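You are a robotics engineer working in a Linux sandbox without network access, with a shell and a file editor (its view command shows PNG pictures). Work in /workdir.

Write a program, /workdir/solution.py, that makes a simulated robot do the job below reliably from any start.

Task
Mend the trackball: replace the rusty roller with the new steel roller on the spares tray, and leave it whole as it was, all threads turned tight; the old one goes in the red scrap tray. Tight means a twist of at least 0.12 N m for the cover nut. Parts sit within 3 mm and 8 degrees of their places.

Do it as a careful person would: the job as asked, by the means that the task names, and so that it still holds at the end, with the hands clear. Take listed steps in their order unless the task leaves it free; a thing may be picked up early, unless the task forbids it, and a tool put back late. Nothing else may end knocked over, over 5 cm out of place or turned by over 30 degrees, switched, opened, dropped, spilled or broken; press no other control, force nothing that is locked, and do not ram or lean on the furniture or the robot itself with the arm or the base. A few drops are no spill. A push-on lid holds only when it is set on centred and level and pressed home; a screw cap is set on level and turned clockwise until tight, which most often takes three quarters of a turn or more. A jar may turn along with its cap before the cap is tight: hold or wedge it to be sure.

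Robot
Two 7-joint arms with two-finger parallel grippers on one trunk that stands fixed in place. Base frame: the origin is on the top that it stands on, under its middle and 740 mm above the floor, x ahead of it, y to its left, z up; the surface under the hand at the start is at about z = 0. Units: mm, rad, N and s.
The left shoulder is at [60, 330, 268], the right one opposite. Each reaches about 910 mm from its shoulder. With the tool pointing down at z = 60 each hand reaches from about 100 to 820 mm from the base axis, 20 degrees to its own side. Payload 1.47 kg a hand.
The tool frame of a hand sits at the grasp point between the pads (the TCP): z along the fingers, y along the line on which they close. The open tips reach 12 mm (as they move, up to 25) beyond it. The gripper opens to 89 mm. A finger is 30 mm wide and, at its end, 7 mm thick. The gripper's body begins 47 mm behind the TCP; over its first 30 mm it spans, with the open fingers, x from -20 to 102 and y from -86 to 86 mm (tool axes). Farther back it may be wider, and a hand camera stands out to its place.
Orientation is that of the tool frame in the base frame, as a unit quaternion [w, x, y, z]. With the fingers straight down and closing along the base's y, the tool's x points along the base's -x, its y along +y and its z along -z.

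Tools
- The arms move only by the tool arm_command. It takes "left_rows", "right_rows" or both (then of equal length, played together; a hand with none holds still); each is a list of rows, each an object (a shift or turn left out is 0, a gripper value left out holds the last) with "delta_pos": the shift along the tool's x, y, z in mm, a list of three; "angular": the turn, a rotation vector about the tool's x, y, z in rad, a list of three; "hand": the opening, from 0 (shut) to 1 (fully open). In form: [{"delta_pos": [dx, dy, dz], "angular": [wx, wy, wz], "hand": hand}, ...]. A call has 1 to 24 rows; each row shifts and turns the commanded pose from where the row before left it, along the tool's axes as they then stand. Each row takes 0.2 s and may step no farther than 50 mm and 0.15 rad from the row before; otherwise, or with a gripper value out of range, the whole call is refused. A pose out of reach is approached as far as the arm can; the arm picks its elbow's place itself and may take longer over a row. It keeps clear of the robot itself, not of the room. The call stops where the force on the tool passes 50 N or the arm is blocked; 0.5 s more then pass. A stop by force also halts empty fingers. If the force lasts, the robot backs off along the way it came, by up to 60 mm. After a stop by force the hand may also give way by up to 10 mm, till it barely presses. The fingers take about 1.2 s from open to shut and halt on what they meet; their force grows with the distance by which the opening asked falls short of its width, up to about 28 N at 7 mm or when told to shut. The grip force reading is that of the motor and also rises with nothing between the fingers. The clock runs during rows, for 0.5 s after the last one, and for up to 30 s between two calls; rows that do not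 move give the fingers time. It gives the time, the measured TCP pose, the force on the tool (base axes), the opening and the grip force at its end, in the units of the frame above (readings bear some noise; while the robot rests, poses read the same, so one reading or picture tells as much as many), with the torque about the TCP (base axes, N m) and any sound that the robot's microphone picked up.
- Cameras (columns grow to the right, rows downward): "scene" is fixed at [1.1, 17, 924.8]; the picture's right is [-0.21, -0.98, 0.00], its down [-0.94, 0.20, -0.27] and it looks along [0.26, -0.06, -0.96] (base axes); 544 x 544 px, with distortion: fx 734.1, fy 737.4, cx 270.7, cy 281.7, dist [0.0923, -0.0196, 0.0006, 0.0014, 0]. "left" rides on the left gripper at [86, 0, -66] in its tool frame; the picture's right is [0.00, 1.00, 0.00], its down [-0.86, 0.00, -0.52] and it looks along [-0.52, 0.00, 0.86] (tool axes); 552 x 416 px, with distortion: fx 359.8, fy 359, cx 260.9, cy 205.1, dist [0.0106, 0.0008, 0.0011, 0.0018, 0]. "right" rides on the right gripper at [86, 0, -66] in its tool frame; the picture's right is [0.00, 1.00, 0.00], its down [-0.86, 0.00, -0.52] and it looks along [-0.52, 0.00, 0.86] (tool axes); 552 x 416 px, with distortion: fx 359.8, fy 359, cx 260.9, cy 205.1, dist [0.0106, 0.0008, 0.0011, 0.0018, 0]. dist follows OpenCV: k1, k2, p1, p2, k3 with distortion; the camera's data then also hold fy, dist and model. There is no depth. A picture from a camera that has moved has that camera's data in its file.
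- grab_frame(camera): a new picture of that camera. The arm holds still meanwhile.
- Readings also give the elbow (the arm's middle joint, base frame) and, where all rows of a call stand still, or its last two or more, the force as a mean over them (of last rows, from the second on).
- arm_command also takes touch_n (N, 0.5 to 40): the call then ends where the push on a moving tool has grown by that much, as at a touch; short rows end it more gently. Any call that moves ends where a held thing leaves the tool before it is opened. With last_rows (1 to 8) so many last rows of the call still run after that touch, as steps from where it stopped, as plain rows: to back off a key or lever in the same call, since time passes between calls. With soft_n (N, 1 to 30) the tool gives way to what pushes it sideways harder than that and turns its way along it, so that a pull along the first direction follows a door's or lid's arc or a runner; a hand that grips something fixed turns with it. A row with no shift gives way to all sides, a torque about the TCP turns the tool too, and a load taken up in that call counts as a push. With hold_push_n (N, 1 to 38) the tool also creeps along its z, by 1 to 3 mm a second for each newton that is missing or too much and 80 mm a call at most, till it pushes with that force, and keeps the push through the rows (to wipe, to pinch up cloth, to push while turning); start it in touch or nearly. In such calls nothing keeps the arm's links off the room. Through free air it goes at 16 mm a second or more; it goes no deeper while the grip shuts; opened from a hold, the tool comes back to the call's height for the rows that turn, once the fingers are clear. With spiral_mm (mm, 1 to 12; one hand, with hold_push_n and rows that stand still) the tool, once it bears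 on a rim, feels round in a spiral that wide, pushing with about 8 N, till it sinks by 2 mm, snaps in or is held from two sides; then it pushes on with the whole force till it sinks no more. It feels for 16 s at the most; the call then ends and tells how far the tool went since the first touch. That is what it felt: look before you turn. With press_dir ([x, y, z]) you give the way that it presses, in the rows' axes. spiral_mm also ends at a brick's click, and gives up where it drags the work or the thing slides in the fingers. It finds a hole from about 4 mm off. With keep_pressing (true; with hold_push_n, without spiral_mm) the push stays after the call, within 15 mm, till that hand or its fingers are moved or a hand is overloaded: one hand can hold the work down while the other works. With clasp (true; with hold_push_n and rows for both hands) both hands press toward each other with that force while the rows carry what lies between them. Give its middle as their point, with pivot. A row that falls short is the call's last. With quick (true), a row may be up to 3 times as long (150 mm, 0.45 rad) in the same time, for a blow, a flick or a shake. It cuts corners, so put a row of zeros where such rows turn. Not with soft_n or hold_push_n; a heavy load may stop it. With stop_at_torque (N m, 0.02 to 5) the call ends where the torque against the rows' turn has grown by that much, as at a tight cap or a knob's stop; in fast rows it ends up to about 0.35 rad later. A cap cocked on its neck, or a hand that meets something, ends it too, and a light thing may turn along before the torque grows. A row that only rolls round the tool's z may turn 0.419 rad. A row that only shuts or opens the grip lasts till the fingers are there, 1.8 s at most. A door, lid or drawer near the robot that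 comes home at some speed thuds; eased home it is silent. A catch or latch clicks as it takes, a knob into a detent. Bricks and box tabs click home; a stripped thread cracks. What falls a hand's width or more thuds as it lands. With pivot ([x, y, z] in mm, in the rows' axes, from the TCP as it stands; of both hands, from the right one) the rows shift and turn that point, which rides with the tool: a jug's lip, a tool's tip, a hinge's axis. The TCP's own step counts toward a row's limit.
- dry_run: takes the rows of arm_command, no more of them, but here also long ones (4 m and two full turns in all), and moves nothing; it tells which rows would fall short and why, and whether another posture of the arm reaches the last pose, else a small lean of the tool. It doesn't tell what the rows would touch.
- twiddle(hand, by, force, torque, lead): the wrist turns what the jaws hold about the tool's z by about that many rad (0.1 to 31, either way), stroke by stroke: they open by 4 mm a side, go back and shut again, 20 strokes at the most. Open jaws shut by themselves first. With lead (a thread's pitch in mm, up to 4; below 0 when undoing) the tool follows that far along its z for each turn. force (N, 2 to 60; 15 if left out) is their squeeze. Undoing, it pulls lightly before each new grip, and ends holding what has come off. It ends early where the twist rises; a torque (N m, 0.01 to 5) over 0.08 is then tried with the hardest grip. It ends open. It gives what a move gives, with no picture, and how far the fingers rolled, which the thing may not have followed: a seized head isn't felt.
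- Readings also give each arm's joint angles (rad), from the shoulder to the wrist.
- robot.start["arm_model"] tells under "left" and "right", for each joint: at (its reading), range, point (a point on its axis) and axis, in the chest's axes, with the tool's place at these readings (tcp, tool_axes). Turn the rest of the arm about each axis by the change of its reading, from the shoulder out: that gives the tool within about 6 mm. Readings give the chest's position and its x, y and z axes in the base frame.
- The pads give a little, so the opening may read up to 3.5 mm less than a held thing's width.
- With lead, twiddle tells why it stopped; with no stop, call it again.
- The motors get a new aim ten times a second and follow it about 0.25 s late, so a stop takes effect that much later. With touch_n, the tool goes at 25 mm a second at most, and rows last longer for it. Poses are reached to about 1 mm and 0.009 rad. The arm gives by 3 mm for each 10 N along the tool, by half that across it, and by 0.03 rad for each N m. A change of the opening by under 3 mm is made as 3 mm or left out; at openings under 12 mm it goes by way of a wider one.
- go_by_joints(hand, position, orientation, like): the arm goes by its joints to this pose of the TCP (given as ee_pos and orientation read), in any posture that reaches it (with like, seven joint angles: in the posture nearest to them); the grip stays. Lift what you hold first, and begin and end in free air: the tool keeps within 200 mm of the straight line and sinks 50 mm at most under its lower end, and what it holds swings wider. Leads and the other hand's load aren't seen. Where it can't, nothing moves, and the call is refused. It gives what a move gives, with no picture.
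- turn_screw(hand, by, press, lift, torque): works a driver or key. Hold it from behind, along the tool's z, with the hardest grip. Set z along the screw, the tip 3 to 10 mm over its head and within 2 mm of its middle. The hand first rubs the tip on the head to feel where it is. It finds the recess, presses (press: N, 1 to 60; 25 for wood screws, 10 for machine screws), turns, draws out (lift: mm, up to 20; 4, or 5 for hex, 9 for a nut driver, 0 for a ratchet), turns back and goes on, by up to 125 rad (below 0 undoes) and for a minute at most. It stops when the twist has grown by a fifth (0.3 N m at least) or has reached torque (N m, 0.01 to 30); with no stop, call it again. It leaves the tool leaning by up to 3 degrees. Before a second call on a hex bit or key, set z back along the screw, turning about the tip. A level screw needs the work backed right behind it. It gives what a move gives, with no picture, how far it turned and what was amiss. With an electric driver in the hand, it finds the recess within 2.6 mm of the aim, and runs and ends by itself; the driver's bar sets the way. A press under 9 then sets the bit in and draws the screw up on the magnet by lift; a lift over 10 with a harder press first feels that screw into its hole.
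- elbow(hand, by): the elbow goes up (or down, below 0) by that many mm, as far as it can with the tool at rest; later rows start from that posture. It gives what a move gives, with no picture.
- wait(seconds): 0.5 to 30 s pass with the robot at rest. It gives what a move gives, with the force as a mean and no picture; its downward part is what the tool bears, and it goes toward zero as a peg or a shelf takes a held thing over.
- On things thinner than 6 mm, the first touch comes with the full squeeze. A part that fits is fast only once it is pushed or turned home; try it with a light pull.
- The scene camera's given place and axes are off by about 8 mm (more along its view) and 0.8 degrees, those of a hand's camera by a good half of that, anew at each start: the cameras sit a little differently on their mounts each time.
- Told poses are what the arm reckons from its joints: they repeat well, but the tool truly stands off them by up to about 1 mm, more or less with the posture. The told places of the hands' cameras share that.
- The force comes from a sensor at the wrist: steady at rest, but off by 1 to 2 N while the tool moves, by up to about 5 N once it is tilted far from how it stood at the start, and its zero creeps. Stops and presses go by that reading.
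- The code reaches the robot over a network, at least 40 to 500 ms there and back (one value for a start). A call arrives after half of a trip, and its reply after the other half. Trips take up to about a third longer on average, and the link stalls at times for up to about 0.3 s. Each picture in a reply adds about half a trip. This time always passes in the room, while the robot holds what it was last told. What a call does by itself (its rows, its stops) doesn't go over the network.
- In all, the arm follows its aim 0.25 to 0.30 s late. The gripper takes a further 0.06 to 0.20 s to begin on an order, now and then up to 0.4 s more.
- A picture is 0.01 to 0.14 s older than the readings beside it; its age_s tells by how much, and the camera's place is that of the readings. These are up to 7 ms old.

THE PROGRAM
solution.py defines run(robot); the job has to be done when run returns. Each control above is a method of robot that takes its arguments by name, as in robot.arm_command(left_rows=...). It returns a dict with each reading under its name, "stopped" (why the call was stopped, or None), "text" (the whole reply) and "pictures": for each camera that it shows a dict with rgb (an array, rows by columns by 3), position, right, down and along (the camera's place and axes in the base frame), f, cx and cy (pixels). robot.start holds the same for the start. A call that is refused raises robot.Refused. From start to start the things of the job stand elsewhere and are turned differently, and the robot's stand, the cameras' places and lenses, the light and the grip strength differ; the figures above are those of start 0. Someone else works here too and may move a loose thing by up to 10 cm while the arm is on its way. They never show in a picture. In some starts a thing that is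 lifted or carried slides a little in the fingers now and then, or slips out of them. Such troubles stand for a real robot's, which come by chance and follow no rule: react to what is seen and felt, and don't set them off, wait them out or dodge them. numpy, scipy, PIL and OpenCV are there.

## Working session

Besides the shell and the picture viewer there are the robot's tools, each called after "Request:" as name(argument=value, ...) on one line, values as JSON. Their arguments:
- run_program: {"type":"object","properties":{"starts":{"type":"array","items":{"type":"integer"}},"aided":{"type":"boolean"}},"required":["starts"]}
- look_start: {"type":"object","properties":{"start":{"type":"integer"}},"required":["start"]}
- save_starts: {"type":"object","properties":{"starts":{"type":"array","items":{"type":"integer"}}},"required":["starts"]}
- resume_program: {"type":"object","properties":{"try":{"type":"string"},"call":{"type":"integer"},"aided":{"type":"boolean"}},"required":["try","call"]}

Start 0 reads:
time_s: 0.0
left_ee_pos: [379.4, 96.3, 310.5]
left_orientation: [0.0, 0.0, 1.0, 0.0]
left_wrist_force: [-0.1, 0.1, 0.0]
left_wrist_torque: [-0.03, -0.01, -0.01]
left_finger_gap: 89.0
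left_finger_force: 0.0
left_joint angles: [0.764, -0.284, -0.115, 2.094, -0.033, 1.33, -2.48]
left_elbow: [41.0, 357.0, 564.1]
right_ee_pos: [337.9, -197.9, 353.3]
right_orientation: [0.001, -0.001, 1.0, 0.001]
right_wrist_force: [0.0, 0.0, 0.0]
right_wrist_torque: [-0.01, 0.0, 0.0]
right_finger_gap: 89.0
right_finger_force: 0.1
right_joint angles: [1.045, -0.648, -0.408, 2.194, -0.243, 1.552, -2.426]
right_elbow: [9.1, -460.0, 530.8]
chest position: [0.1, -0.1, 268.1]
chest axes: [[1.0, 0.0004, 0.0], [-0.0004, 1.0, 0.0], [0.0, 0.0, 1.0]]
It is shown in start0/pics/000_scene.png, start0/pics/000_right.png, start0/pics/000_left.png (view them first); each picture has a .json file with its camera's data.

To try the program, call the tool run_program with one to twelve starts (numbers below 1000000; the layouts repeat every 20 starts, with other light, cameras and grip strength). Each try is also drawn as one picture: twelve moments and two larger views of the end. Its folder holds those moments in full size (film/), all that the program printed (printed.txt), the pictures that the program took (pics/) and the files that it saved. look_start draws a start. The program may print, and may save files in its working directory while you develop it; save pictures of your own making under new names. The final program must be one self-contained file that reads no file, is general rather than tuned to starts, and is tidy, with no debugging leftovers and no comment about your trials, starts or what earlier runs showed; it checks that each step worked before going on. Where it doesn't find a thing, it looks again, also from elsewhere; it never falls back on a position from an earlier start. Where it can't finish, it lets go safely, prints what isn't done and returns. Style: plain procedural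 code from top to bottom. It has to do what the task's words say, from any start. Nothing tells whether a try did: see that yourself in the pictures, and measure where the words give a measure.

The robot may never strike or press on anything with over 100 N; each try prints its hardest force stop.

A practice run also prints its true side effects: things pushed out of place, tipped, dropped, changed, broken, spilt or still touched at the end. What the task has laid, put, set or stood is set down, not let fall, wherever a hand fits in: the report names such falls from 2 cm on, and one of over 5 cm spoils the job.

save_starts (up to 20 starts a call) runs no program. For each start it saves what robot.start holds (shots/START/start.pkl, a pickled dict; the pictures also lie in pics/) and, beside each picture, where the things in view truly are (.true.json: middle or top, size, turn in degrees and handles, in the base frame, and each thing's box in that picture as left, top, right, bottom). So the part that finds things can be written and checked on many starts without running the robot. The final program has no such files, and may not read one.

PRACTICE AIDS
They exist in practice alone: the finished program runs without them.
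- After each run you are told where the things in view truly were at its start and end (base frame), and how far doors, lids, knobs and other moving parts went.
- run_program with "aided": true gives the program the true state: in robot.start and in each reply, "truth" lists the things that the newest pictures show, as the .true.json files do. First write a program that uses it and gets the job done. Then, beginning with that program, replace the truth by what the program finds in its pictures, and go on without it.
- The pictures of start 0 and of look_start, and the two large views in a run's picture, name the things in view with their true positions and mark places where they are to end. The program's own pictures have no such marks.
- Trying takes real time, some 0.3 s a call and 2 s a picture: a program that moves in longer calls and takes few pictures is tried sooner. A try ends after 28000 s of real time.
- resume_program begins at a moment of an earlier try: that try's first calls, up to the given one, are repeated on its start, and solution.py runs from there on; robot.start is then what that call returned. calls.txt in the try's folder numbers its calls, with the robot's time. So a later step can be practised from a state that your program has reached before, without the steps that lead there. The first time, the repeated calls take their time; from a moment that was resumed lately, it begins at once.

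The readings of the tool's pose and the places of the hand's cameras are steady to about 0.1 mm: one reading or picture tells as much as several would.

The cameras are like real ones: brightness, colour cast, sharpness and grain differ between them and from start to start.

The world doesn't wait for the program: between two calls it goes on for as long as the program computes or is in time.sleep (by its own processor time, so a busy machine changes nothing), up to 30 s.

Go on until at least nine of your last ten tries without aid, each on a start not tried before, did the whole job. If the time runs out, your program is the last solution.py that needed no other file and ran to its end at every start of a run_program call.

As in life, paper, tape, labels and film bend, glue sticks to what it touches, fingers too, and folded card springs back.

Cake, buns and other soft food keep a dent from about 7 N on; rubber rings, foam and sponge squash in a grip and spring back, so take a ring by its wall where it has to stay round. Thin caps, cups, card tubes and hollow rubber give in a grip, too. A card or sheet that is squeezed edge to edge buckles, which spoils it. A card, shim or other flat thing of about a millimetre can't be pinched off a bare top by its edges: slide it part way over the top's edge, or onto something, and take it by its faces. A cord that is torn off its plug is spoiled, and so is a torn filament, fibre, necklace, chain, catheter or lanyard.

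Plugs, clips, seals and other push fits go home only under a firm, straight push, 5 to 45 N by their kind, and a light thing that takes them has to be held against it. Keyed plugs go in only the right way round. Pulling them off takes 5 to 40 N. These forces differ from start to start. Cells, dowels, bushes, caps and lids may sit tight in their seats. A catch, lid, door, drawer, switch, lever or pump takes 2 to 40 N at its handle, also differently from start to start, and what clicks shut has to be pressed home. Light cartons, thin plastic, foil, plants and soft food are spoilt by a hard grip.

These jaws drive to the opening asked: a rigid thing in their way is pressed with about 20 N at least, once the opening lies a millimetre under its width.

```bash
cd /workdir; ls -laR . | head -50; cat start0/pics/*.json
```

```text
.:
total 16
drwxr-xr-x  4 agent agent 4096 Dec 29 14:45 .
drwxr-xr-x 22 root  root  4096 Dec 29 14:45 ..
drwxr-xr-x  2 agent agent 4096 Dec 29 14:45 pics
drwxr-xr-x  3 agent agent 4096 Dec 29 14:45 start0

./pics:
total 8
drwxr-xr-x 2 agent agent 4096 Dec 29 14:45 .
drwxr-xr-x 4 agent agent 4096 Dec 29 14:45 ..

./start0:
total 12
drwxr-xr-x 3 agent agent 4096 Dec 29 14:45 .
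drwxr-xr-x 4 agent agent 4096 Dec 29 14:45 ..
drwxr-xr-x 2 agent agent 4096 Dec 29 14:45 pics

./start0/pics:
total 1020
drwxr-xr-x 2 agent agent   4096 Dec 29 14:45 .
drwxr-xr-x 3 agent agent   4096 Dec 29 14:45 ..
-rw-r--r-- 1 agent agent    268 Jan  1  1970 000_left.json
-rw-r--r-- 1 agent agent 239708 Jan  1  1970 000_left.png
-rw-r--r-- 1 agent agent    269 Jan  1  1970 000_right.json
-rw-r--r-- 1 agent agent 312636 Jan  1  1970 000_right.png
-rw-r--r-- 1 agent agent    271 Jan  1  1970 000_scene.json
-rw-r--r-- 1 agent agent 465978 Jan  1  1970 000_scene.png
{"position": [291.6, 96.2, 377.1], "right": [-0.0017, 1.0, -0.0003], "down": [0.8557, 0.0016, 0.5174], "along": [0.5174, 0.0007, -0.8557], "f": 359.8, "cx": 260.9, "cy": 205.1, "fy": 359.0, "dist": [0.0106, 0.0008, 0.0011, 0.0018, 0], "model": "radial", "age_s": 0.03}{"position": [252.3, -198.2, 419.4], "right": [-0.003, 1.0, 0.0008], "down": [0.8546, 0.0022, 0.5192], "along": [0.5192, 0.0023, -0.8546], "f": 359.8, "cx": 260.9, "cy": 205.1, "fy": 359.0, "dist": [0.0106, 0.0008, 0.0011, 0.0018, 0], "model": "radial", "age_s": 0.027}{"position": [1.1, 17.0, 924.8], "right": [-0.2079, -0.9782, 0.0], "down": [-0.9418, 0.2001, -0.2703], "along": [0.2644, -0.0562, -0.9628], "f": 734.1, "cx": 270.7, "cy": 281.7, "fy": 737.4, "dist": [0.0923, -0.0196, 0.0006, 0.0014, 0], "model": "radial", "age_s": 0.067}
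```

View /workdir/start0/pics/000_scene.png

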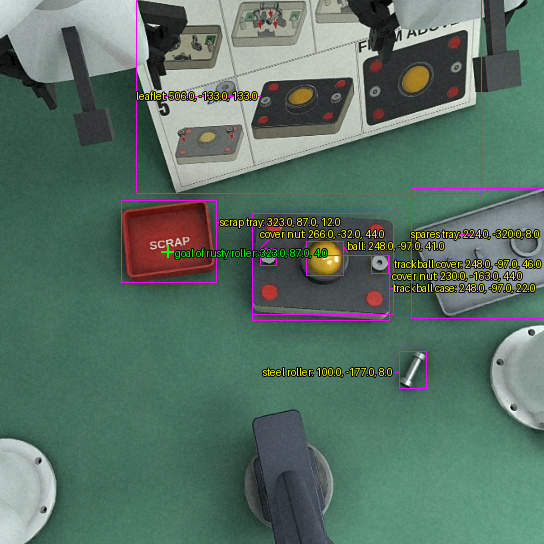

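View /workdir/start0/pics/000_right.png

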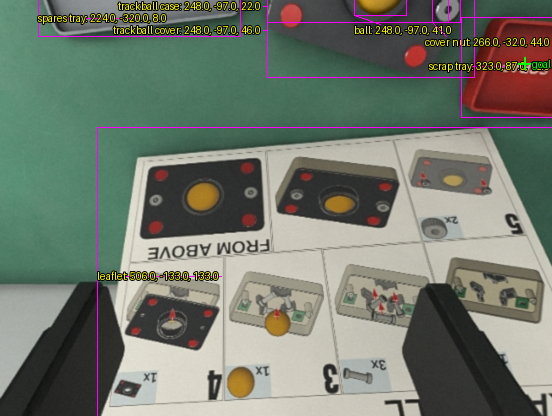

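View /workdir/start0/pics/000_left.png

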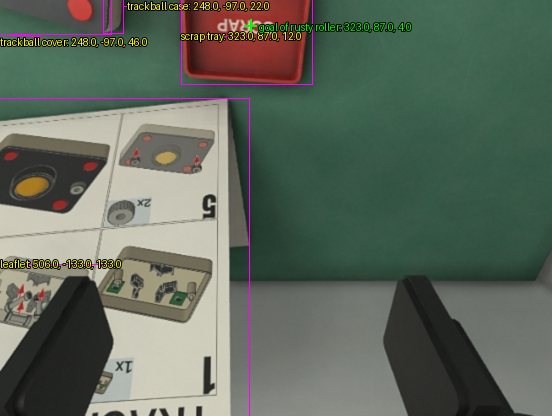

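Request:
save_starts(starts=[0,1,2,3,4,5,6,7,8,9,10,11,12,13,14,15,16,17,18,19])

```text
shots/0: start.pkl, pics/000_scene.true.json, pics/000_right.true.json, pics/000_left.true.json
shots/1: start.pkl, pics/000_scene.true.json, pics/000_right.true.json, pics/000_left.true.json
shots/2: start.pkl, pics/000_scene.true.json, pics/000_right.true.json, pics/000_left.true.json
shots/3: start.pkl, pics/000_scene.true.json, pics/000_right.true.json, pics/000_left.true.json
shots/4: start.pkl, pics/000_scene.true.json, pics/000_right.true.json, pics/000_left.true.json
shots/5: start.pkl, pics/000_scene.true.json, pics/000_right.true.json, pics/000_left.true.json
shots/6: start.pkl, pics/000_scene.true.json, pics/000_right.true.json, pics/000_left.true.json
shots/7: start.pkl, pics/000_scene.true.json, pics/000_right.true.json, pics/000_left.true.json
shots/8: start.pkl, pics/000_scene.true.json, pics/000_right.true.json, pics/000_left.true.json
shots/9: start.pkl, pics/000_scene.true.json, pics/000_right.true.json, pics/000_left.true.json
shots/10: start.pkl, pics/000_scene.true.json, pics/000_right.true.json, pics/000_left.true.json
shots/11: start.pkl, pics/000_scene.true.json, pics/000_right.true.json, pics/000_left.true.json
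shots/12: start.pkl, pics/000_scene.true.json, pics/000_right.true.json, pics/000_left.true.json
shots/13: start.pkl, pics/000_scene.true.json, pics/000_right.true.json, pics/000_left.true.json
shots/14: start.pkl, pics/000_scene.true.json, pics/000_right.true.json, pics/000_left.true.json
shots/15: start.pkl, pics/000_scene.true.json, pics/000_right.true.json, pics/000_left.true.json
shots/16: start.pkl, pics/000_scene.true.json, pics/000_right.true.json, pics/000_left.true.json
shots/17: start.pkl, pics/000_scene.true.json, pics/000_right.true.json, pics/000_left.true.json
shots/18: start.pkl, pics/000_scene.true.json, pics/000_right.true.json, pics/000_left.true.json
shots/19: start.pkl, pics/000_scene.true.json, pics/000_right.true.json, pics/000_left.true.json
```

Request:
look_start(start=1)

```text
time_s: 0.0
left_ee_pos: [530.1, 74.9, 272.6]
left_orientation: [-0.001, 0.0, 1.0, 0.0]
left_wrist_force: [0.0, 0.0, -0.1]
left_wrist_torque: [0.0, 0.0, 0.0]
left_finger_gap: 88.8
left_finger_force: 0.1
left_joint angles: [0.173, 0.209, 0.363, 1.669, -0.077, 1.279, -2.592]
left_elbow: [164.0, 293.0, 543.9]
right_ee_pos: [418.7, -349.9, 271.2]
right_orientation: [0.0, -0.001, 1.0, 0.0]
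right_wrist_force: [0.2, 0.0, 0.0]
right_wrist_torque: [0.0, 0.03, 0.0]
right_finger_gap: 88.8
right_finger_force: 0.0
right_joint angles: [-1.03, -0.607, 0.784, 2.288, 0.428, 1.333, 2.69]
right_elbow: [22.2, -194.1, 530.1]
chest position: [-0.1, -0.0, 268.0]
chest axes: [[1.0, 0.0004, 0.0], [-0.0004, 1.0, 0.0], [0.0, 0.0, 1.0]]
pictures: runs/002_start1/pics/000_scene.png, runs/002_start1/pics/000_right.png, runs/002_start1/pics/000_left.png
```

```bash
cd /workdir; cat shots/0/pics/000_scene.true.json; echo; ls shots/0/pics; python -c "
import pickle
d=pickle.load(open('shots/0/start.pkl','rb'))
for k,v in d.items():
    if k!='pictures': print(k,v)
for k,v in d['pictures'].items():
    print(k,{a:(b if a!='rgb' else b.shape) for a,b in v.items()})
"
python -c "
from PIL import Image
for g in range(2):
    W=Image.new('RGB',(544*4,544*3))
    for i in range(10):
        im=Image.open(f'shots/{g*10+i}/pics/000_scene.png'); W.paste(im,((i%4)*544,(i//4)*544))
    W.save(f'pics/mont{g}.png')
"; nproc; python --version; python -c "import cv2,scipy,numpy;print(cv2.__version__,scipy.__version__,numpy.__version__)"; pip list 2>/dev/null
```

```text
{"time_s": 0.0, "things": [{"name": "trackball case", "centre": [248.0, -97.0, 22.0], "size": [170.0, 120.0, 44.0], "yaw": -106.0, "tilt": 0, "foot_top_z": [0.0, 44.0], "box": [252, 255, 389, 320]}, {"name": "steel roller", "centre": [100.0, -177.0, 8.0], "size": [44.0, 16.0, 16.0], "yaw": 139.0, "tilt": 0, "foot_top_z": [0.0, 16.0], "box": [399, 351, 426, 388]}, {"name": "ball", "centre": [248.0, -97.0, 41.0], "size": [51.0, 51.0, 51.0], "yaw": -106.0, "tilt": 0, "foot_top_z": [16.0, 67.0], "box": [306, 241, 343, 275]}, {"name": "trackball cover", "centre": [248.0, -97.0, 46.0], "size": [170.0, 120.0, 24.0], "yaw": -106.0, "tilt":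 0, "foot_top_z": [34.0, 58.0], "box": [252, 213, 393, 314]}, {"name": "cover nut", "centre": [266.0, -32.0, 44.0], "size": [18.0, 18.0, 12.0], "yaw": -106.0, "tilt": 0, "foot_top_z": [38.0, 50.0], "box": [260, 248, 276, 265]}, {"name": "cover nut", "centre": [230.0, -163.0, 44.0], "size": [18.0, 18.0, 12.0], "yaw": -106.0, "tilt": 0, "foot_top_z": [38.0, 50.0], "box": [371, 255, 388, 273]}, {"name": "red scrap tray", "top": [323.0, 87.0, 4.0], "size": [102.0, 82.0], "yaw": 86.0}, {"name": "scrap tray", "centre": [323.0, 87.0, 12.0], "size": [110.0, 90.0, 24.0], "yaw": -94.0, "tilt": 0, "foot_top_z": [0.0, 24.0], "box": [121, 200, 216, 282]}, {"name": "leaflet", "centre": [506.0, -133.0, 133.0], "size": [420.0, 193.0, 265.0], "yaw": -84.0, "tilt": 0, "foot_top_z": [0.0, 265.0], "box": [136, -3, 481, 193]}, {"name": "spares tray", "centre": [224.0, -320.0, 8.0], "size": [190.0, 120.0, 15.0], "yaw": -84.0, "tilt": 0, "foot_top_z": [0.0, 15.0], "box": [411, 188, 553, 318]}]}
000_left.json
000_left.png
000_left.true.json
000_right.json
000_right.png
000_right.true.json
000_scene.json
000_scene.png
000_scene.true.json
stopped None
text time_s: 0.0
left_ee_pos: [379.4, 96.3, 310.5]
left_orientation: [0.0, 0.0, 1.0, 0.0]
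left_wrist_force: [-0.1, 0.1, 0.0]
left_wrist_torque: [-0.03, -0.01, -0.01]
left_finger_gap: 89.0
left_finger_force: 0.0
left_joint angles: [0.764, -0.284, -0.115, 2.094, -0.033, 1.33, -2.48]
left_elbow: [41.0, 357.0, 564.1]
right_ee_pos: [337.9, -197.9, 353.3]
right_orientation: [0.001, -0.001, 1.0, 0.001]
right_wrist_force: [0.0, 0.0, 0.0]
right_wrist_torque: [-0.01, 0.0, 0.0]
right_finger_gap: 89.0
right_finger_force: 0.1
right_joint angles: [1.045, -0.648, -0.408, 2.194, -0.243, 1.552, -2.426]
right_elbow: [9.1, -460.0, 530.8]
chest position: [0.1, -0.1, 268.1]
chest axes: [[1.0, 0.0004, 0.0], [-0.0004, 1.0, 0.0], [0.0, 0.0, 1.0]]
time_s 0.0
left_ee_pos [379.4, 96.3, 310.5]
left_orientation [0.0, 0.0, 1.0, 0.0]
left_wrist_force [-0.1, 0.1, 0.0]
left_wrist_torque [-0.03, -0.01, -0.01]
left_finger_gap 89.0
left_finger_force 0.0
left_joint angles [0.764, -0.284, -0.115, 2.094, -0.033, 1.33, -2.48]
left_elbow [41.0, 357.0, 564.1]
right_ee_pos [337.9, -197.9, 353.3]
right_orientation [0.001, -0.001, 1.0, 0.001]
right_wrist_force [0.0, 0.0, 0.0]
right_wrist_torque [-0.01, 0.0, 0.0]
right_finger_gap 89.0
right_finger_force 0.1
right_joint angles [1.045, -0.648, -0.408, 2.194, -0.243, 1.552, -2.426]
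right_elbow [9.1, -460.0, 530.8]
chest position [0.1, -0.1, 268.1]
chest axes [[1.0, 0.0004, 0.0], [-0.0004, 1.0, 0.0], [0.0, 0.0, 1.0]]
arm_model {'left': {'at': [0.76445, -0.28414, -0.11519, 2.09405, -0.03316, 1.33046, -2.47959], 'range': [[-3.05433, 3.05433], [-2.02458, 2.05949], [-3.05433, 3.05433], [-0.05236, 3.15905], [-3.05433, 3.05433], [-1.65806, 3.10669], [-3.05433, 3.05433]], 'point': [[60.0, 330.0, 0.0], [60.0, 330.0, 0.0], [0.7, 386.8, 281.3], [41.0, 356.5, 295.9], [319.6, 142.8, 289.4], [319.6, 142.8, 289.4], [379.5, 96.2, 192.4]], 'axis': [[0.0, 0.0, -1.0], [0.6921, 0.7218, 0.0], [0.2023, -0.194, -0.9599], [0.6079, 0.7934, -0.0322], [-0.7662, 0.5967, 0.2386], [0.6145, 0.7889, 0.0], [0.0004, -0.0003, 1.0]], 'slides': [False, False, False, False, False, False, False], 'tcp': [379.5, 96.2, 42.6], 'tool_axes': [[-1.0, -0.0004, 0.0004], [-0.0004, 1.0, 0.0003], [-0.0004, 0.0003, -1.0]]}, 'right': {'at': [1.04598, -0.64699, -0.40928, 2.1944, -0.24225, 1.55177, -2.42601], 'range': [[-3.05433, 3.05433], [-2.02458, 2.05949], [-3.05433, 3.05433], [-0.05236, 3.15905], [-3.05433, 3.05433], [-1.65806, 3.10669], [-3.05433, 3.05433]], 'point': [[60.0, -330.0, 0.0], [60.0, -330.0, 0.0], [-28.5, -482.8, 233.8], [8.8, -460.0, 262.9], [280.2, -248.2, 332.2], [280.2, -248.2, 332.2], [337.6, -198.1, 235.4]], 'axis': [[0.0, 0.0, 1.0], [-0.8654, 0.5011, 0.0], [-0.3021, -0.5216, 0.7979], [-0.6348, 0.7345, 0.2398], [0.7537, 0.657, -0.0171], [-0.6571, 0.7538, 0.0], [0.0015, 0.0013, -1.0]], 'slides': [False, False, False, False, False, False, False], 'tcp': [337.8, -197.9, 85.6], 'tool_axes': [[-1.0, -0.0014, -0.0015], [-0.0014, 1.0, 0.0013], [0.0015, 0.0013, -1.0]]}}
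scene {'position': array([  1.1,  17. , 924.8]), 'right': array([-0.2079, -0.9782,  0.    ]), 'down': array([-0.9418,  0.2001, -0.2703]), 'along': array([ 0.2644, -0.0562, -0.9628]), 'f': 734.1, 'cx': 270.7, 'cy': 281.7, 'fy': 737.4, 'dist': array([ 0.0923, -0.0196,  0.0006,  0.0014,  0.    ]), 'model': 'radial', 'age_s': 0.067, 'rgb': (544, 544, 3)}
right {'position': array([ 252.3, -198.2,  419.4]), 'right': array([-3.e-03,  1.e+00,  8.e-04]), 'down': array([0.8546, 0.0022, 0.5192]), 'along': array([ 0.5192,  0.0023, -0.8546]), 'f': 359.8, 'cx': 260.9, 'cy': 205.1, 'fy': 359.0, 'dist': array([0.0106, 0.0008, 0.0011, 0.0018, 0.    ]), 'model': 'radial', 'age_s': 0.027, 'rgb': (416, 552, 3)}
left {'position': array([291.6,  96.2, 377.1]), 'right': array([-1.7e-03,  1.0e+00, -3.0e-04]), 'down': array([0.8557, 0.0016, 0.5174]), 'along': array([ 5.174e-01,  7.000e-04, -8.557e-01]), 'f': 359.8, 'cx': 260.9, 'cy': 205.1, 'fy': 359.0, 'dist': array([0.0106, 0.0008, 0.0011, 0.0018, 0.    ]), 'model': 'radial', 'age_s': 0.03, 'rgb': (416, 552, 3)}
2
Python 3.13.15
4.12.0 1.16.1 2.3.5
```

View /workdir/pics/mont0.png

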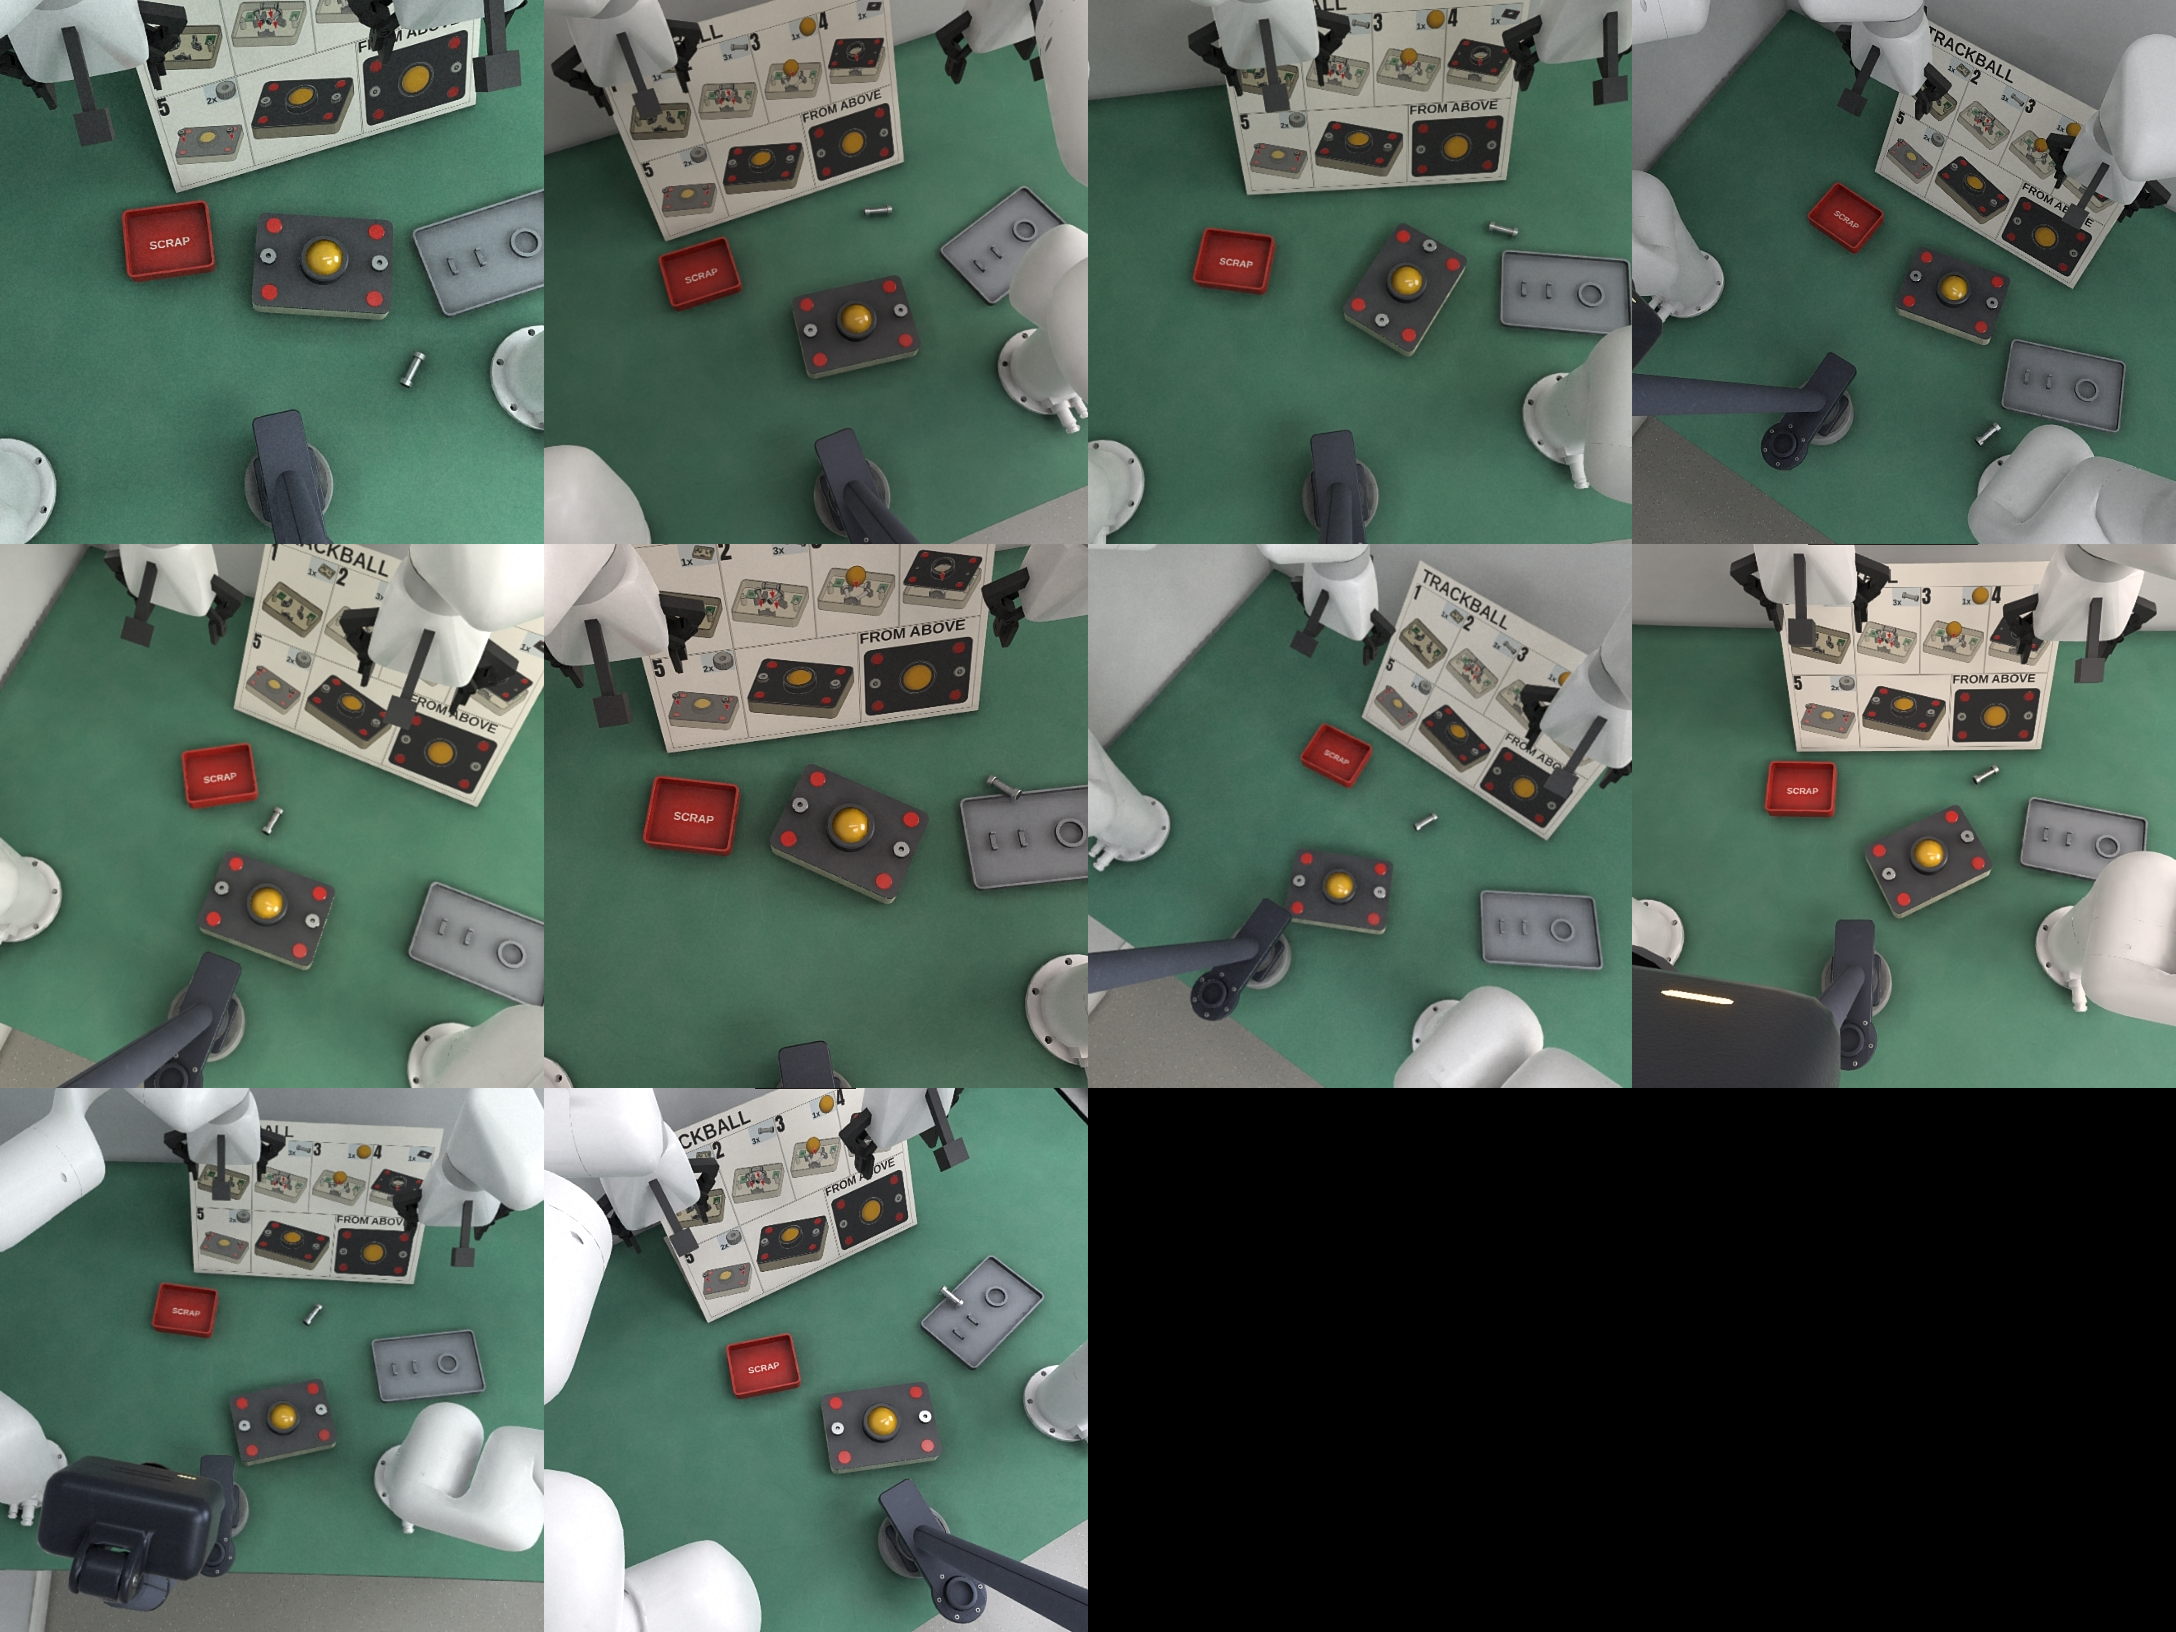

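View /workdir/pics/mont1.png

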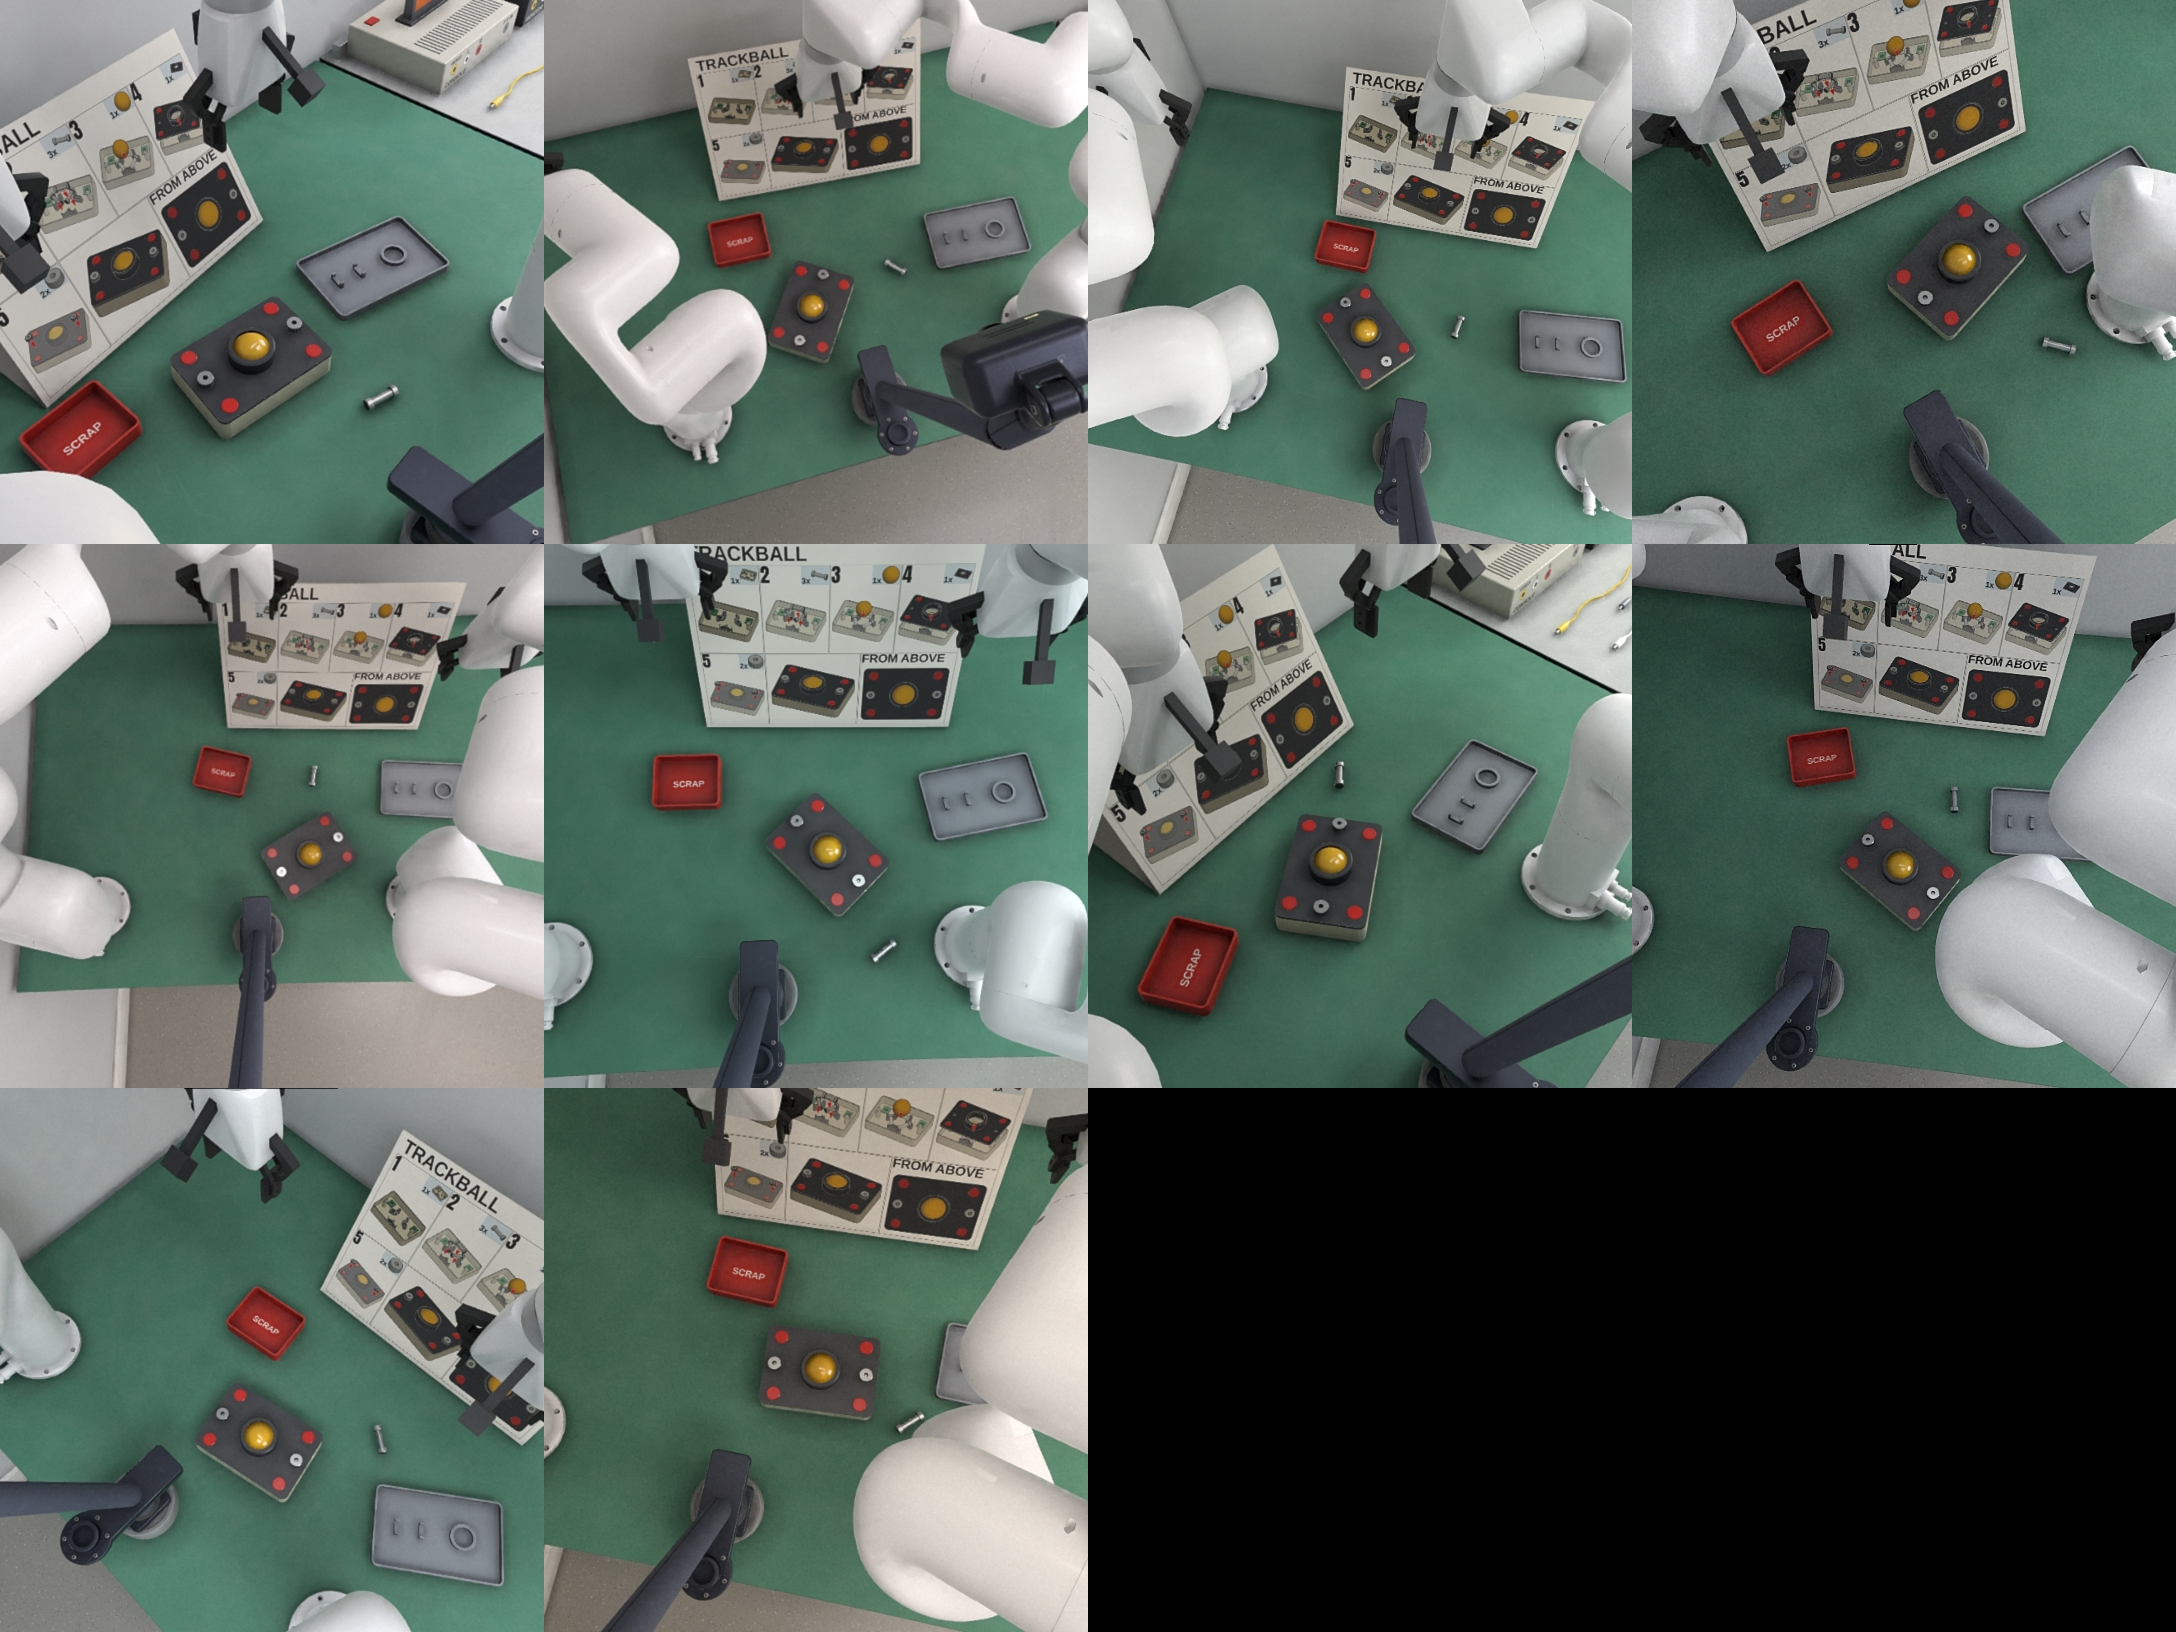

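```bash
cd /workdir; python -c "
import json,pickle
for s in range(20):
    T={}
    for c in ['scene','left','right']:
        for t in json.load(open(f'shots/{s}/pics/000_{c}.true.json'))['things']:
            T.setdefault(t['name'],t)
    d=pickle.load(open(f'shots/{s}/start.pkl','rb'))
    f=lambda n:(T[n].get('centre'),T[n]['yaw'],T[n].get('tilt')) if n in T else None
    print(s,'case',f('trackball case'),'roller',f('steel roller'),'scrap',f('scrap tray'),'spares',f('spares tray'),'leaf',f('leaflet'))
    print('    L',d['left_ee_pos'],'R',d['right_ee_pos'],d['right_orientation'],'cam',d['pictures']['scene']['position'],d['pictures']['scene']['f'],d['pictures']['scene']['rgb'].shape,d['pictures']['right']['f'],d['pictures']['right']['rgb'].shape, d['chest position'], [n for n in T if n not in ('trackball case','steel roller','scrap tray','spares tray','leaflet','ball','trackball cover','cover nut','red scrap tray')])
"
```

```text
0 case ([248.0, -97.0, 22.0], -106.0, 0) roller ([100.0, -177.0, 8.0], 139.0, 0) scrap ([323.0, 87.0, 12.0], -94.0, 0) spares ([224.0, -320.0, 8.0], -84.0, 0) leaf ([506.0, -133.0, 133.0], -84.0, 0)
    L [379.4, 96.3, 310.5] R [337.9, -197.9, 353.3] [0.001, -0.001, 1.0, 0.001] cam [  1.1  17.  924.8] 734.1 (544, 544, 3) 359.8 (416, 552, 3) [0.1, -0.1, 268.1] []
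1 case ([218.0, -97.0, 22.0], -98.0, 0) roller ([391.0, -211.0, 8.0], -105.0, 0) scrap ([388.0, 94.0, 12.0], -92.0, 0) spares ([260.0, -380.0, 8.0], -73.0, 0) leaf ([560.0, -81.0, 133.0], -90.0, 0)
    L [530.1, 74.9, 272.6] R [418.7, -349.9, 271.2] [0.0, -0.001, 1.0, 0.0] cam [-21.6  55.  907.3] 617.3 (544, 544, 3) 359.8 (416, 552, 3) [-0.1, -0.0, 268.0] []
2 case ([278.0, -134.0, 22.0], -40.0, 0) roller ([356.0, -302.0, 8.0], 65.0, 0) scrap ([363.0, 119.0, 12.0], -106.0, 0) spares ([241.0, -371.0, 8.0], -103.0, 0) leaf ([556.0, -125.0, 133.0], -95.0, 0)
    L [462.5, 0.8, 307.7] R [426.6, -331.8, 294.8] [0.0, -0.002, 1.0, -0.001] cam [-29.7 -32.9 926.2] 639.2 (544, 544, 3) 359.8 (416, 552, 3) [0.0, -0.2, 268.0] []
3 case ([285.0, -74.0, 22.0], -78.0, 0) roller ([116.0, -243.0, 8.0], -18.0, 0) scrap ([312.0, 167.0, 12.0], -94.0, 0) spares ([253.0, -307.0, 8.0], -70.0, 0) leaf ([514.0, -33.0, 133.0], -91.0, 0)
    L [377.2, 102.9, 353.3] R [417.1, -200.6, 301.7] [0.001, -0.001, 1.0, -0.001] cam [-136.9 -251.8 1201.1] 734.1 (544, 544, 3) 359.8 (416, 552, 3) [0.0, 0.2, 267.9] []
4 case ([171.0, -20.0, 22.0], -89.0, 0) roller ([306.0, 24.0, 8.0], -8.0, 0) scrap ([347.0, 129.0, 12.0], -60.0, 0) spares ([239.0, -323.0, 8.0], -91.0, 0) leaf ([553.0, -59.0, 133.0], -94.0, 0)
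    L [422.7, 189.5, 269.2] R [376.3, -110.5, 349.2] [0.0, 0.001, 1.0, -0.001] cam [ -40.4 -119.   933.8] 650.0 (544, 544, 3) 359.8 (416, 552, 3) [-0.0, -0.1, 267.8] []
5 case ([314.0, -99.0, 22.0], -125.0, 0) roller ([342.0, -308.0, 15.0], 39.0, 43) scrap ([373.0, 94.0, 12.0], -107.0, 0) spares ([272.0, -339.0, 8.0], -93.0, 0) leaf ([559.0, -95.0, 133.0], -91.0, 0)
    L [450.7, 107.1, 272.2] R [430.3, -316.2, 259.2] [0.0, 0.0, 1.0, 0.0] cam [ 71.6 -22.1 901.4] 734.1 (544, 544, 3) 359.8 (416, 552, 3) [-0.1, 0.1, 267.9] []
6 case ([161.0, -51.0, 22.0], -65.0, 0) roller ([356.0, -107.0, 8.0], 156.0, 0) scrap ([380.0, 104.0, 12.0], -86.0, 0) spares ([292.0, -363.0, 8.0], -60.0, 0) leaf ([558.0, -105.0, 133.0], -95.0, 0)
    L [446.1, 122.6, 252.6] R [388.9, -249.8, 341.4] [0.0, -0.001, 1.0, -0.001] cam [ -33.1 -213.   938.6] 548.3 (544, 544, 3) 359.8 (416, 552, 3) [0.1, -0.1, 267.9] []
7 case ([188.0, -103.0, 22.0], -63.0, 0) roller ([346.0, -201.0, 8.0], 122.0, 0) scrap ([313.0, 107.0, 12.0], -90.0, 0) spares ([228.0, -353.0, 8.0], -101.0, 0) leaf ([488.0, -85.0, 133.0], -89.0, 0)
    L [389.6, 40.5, 337.8] R [380.9, -262.7, 292.6] [0.001, -0.001, 1.0, 0.0] cam [-112.9  -74.   912.6] 597.7 (544, 544, 3) 359.8 (416, 552, 3) [0.0, 0.1, 267.8] []
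8 case ([155.0, -106.0, 22.0], -77.0, 0) roller ([366.0, -159.0, 8.0], -35.0, 0) scrap ([368.0, 79.0, 12.0], -97.0, 0) spares ([269.0, -369.0, 8.0], -82.0, 0) leaf ([539.0, -145.0, 133.0], -92.0, 0)
    L [462.9, -12.9, 327.8] R [367.5, -333.3, 330.5] [0.0, 0.0, 1.0, 0.0] cam [-182.5  -93.6 1265.1] 734.1 (544, 544, 3) 359.8 (416, 552, 3) [-0.0, -0.0, 268.0] []
9 case ([168.0, -48.0, 22.0], -112.0, 0) roller ([304.0, -277.0, 17.0], -157.0, 14) scrap ([354.0, 62.0, 12.0], -108.0, 0) spares ([258.0, -312.0, 8.0], -75.0, 0) leaf ([564.0, -106.0, 133.0], -92.0, 0)
    L [499.4, 106.7, 257.4] R [419.7, -194.5, 304.6] [-0.001, 0.0, 1.0, 0.0] cam [  9.6 157.  915.9] 582.8 (544, 544, 3) 359.8 (416, 552, 3) [0.0, -0.1, 268.2] []
10 case ([307.0, -36.0, 22.0], -102.0, 0) roller ([159.0, -108.0, 8.0], 71.0, 0) scrap ([394.0, 163.0, 12.0], -92.0, 0) spares ([296.0, -284.0, 8.0], -108.0, 0) leaf ([565.0, -41.0, 133.0], -88.0, 0)
    L [422.6, 188.5, 276.1] R [431.2, -168.2, 256.4] [0.0, 0.0, 1.0, 0.0] cam [-64.3 367.4 779.4] 734.1 (544, 544, 3) 359.8 (416, 552, 3) [-0.0, 0.2, 267.9] []
11 case ([191.0, 77.0, 22.0], -34.0, 0) roller ([238.0, -107.0, 8.0], -137.0, 0) scrap ([373.0, 175.0, 12.0], -92.0, 0) spares ([265.0, -284.0, 8.0], -94.0, 0) leaf ([552.0, -22.0, 133.0], -94.0, 0)
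    L [397.2, 478.5, 339.1] R [462.9, -23.6, 289.8] [0.0, 0.0, 1.0, 0.0] cam [-193.4  180.1 1358.6] 734.1 (544, 544, 3) 359.8 (416, 552, 3) [-0.1, -0.1, 268.1] []
12 case ([188.0, 103.0, 22.0], -134.0, 0) roller ([243.0, -68.0, 8.0], -11.0, 0) scrap ([365.0, 181.0, 12.0], -91.0, 0) spares None leaf ([535.0, 10.0, 133.0], -89.0, 0)
    L [362.3, 475.5, 320.2] R [461.7, 30.6, 275.9] [0.0, 0.0, 1.0, 0.0] cam [-57.6  54.  989.4] 518.3 (544, 544, 3) 359.8 (416, 552, 3) [0.0, -0.1, 268.0] []
13 case ([213.0, -139.0, 22.0], -71.0, 0) roller ([53.0, -205.0, 8.0], -135.0, 0) scrap ([259.0, 112.0, 12.0], -85.0, 0) spares ([192.0, -361.0, 8.0], -89.0, 0) leaf ([456.0, -132.0, 133.0], -93.0, 0)
    L [390.1, 35.9, 289.4] R [331.5, -399.5, 349.0] [0.0, 0.001, 1.0, -0.001] cam [ -8.4  53.7 952.4] 698.2 (544, 544, 3) 359.8 (416, 552, 3) [-0.0, 0.1, 268.0] []
14 case ([156.0, -109.0, 22.0], -60.0, 0) roller ([331.0, -125.0, 8.0], -10.0, 0) scrap ([343.0, 73.0, 12.0], -104.0, 0) spares ([295.0, -365.0, 8.0], -94.0, 0) leaf ([535.0, -152.0, 133.0], -92.0, 0)
    L [518.1, 9.6, 315.0] R [435.6, -369.9, 258.3] [0.0, 0.0, 1.0, 0.001] cam [ 62.  -35.7 979.3] 449.7 (544, 544, 3) 359.8 (416, 552, 3) [0.1, -0.0, 268.1] []
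15 case ([212.0, -104.0, 22.0], -137.0, 0) roller ([57.0, -187.0, 8.0], -54.0, 0) scrap ([346.0, 125.0, 12.0], -90.0, 0) spares ([303.0, -367.0, 8.0], -80.0, 0) leaf ([537.0, -119.0, 133.0], -92.0, 0)
    L [502.0, 95.2, 263.8] R [419.6, -329.9, 286.0] [0.0, -0.001, 1.0, 0.0] cam [ 18.7 -77.7 924. ] 572.8 (544, 544, 3) 359.8 (416, 552, 3) [-0.0, -0.3, 268.0] []
16 case ([302.0, -108.0, 22.0], -58.0, 0) roller ([424.0, -259.0, 8.0], 132.0, 0) scrap ([348.0, 104.0, 12.0], -63.0, 0) spares ([245.0, -370.0, 8.0], -83.0, 0) leaf ([568.0, -144.0, 133.0], -87.0, 0)
    L [390.3, 34.0, 282.5] R [362.0, -288.2, 329.3] [0.0, -0.001, 1.0, 0.0] cam [-68.2 275.7 830.9] 710.4 (544, 544, 3) 359.8 (416, 552, 3) [0.0, 0.1, 268.3] []
17 case ([193.0, -116.0, 22.0], -123.0, 0) roller ([331.0, -195.0, 8.0], -174.0, 0) scrap ([382.0, 46.0, 12.0], -73.0, 0) spares ([306.0, -354.0, 8.0], -88.0, 0) leaf ([571.0, -137.0, 133.0], -91.0, 0)
    L [462.2, -20.8, 313.6] R [397.7, -429.0, 339.5] [0.0, -0.001, 1.0, 0.0] cam [ -29.6 -137.2  950.1] 575.9 (544, 544, 3) 359.8 (416, 552, 3) [-0.1, -0.1, 268.1] []
18 case ([190.0, -59.0, 22.0], -79.0, 0) roller ([330.0, -195.0, 8.0], 53.0, 0) scrap ([350.0, 81.0, 12.0], -83.0, 0) spares ([277.0, -348.0, 8.0], -54.0, 0) leaf ([569.0, -148.0, 133.0], -88.0, 0)
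    L [368.1, 133.7, 345.3] R [377.9, -267.0, 307.3] [0.0, 0.0, 1.0, 0.0] cam [  18.6 -252.4  962.3] 594.4 (544, 544, 3) 359.8 (416, 552, 3) [0.0, 0.1, 268.1] []
19 case ([219.0, -92.0, 22.0], -86.0, 0) roller ([173.0, -239.0, 8.0], -48.0, 0) scrap ([357.0, 51.0, 12.0], -92.0, 0) spares ([278.0, -365.0, 8.0], -91.0, 0) leaf ([552.0, -84.0, 133.0], -87.0, 0)
    L [459.7, 52.3, 256.9] R [443.7, -364.3, 300.6] [0.0, 0.0, 1.0, 0.0] cam [  42.1 -121.2  957.2] 631.3 (544, 544, 3) 359.8 (416, 552, 3) [-0.1, -0.0, 267.9] []
```

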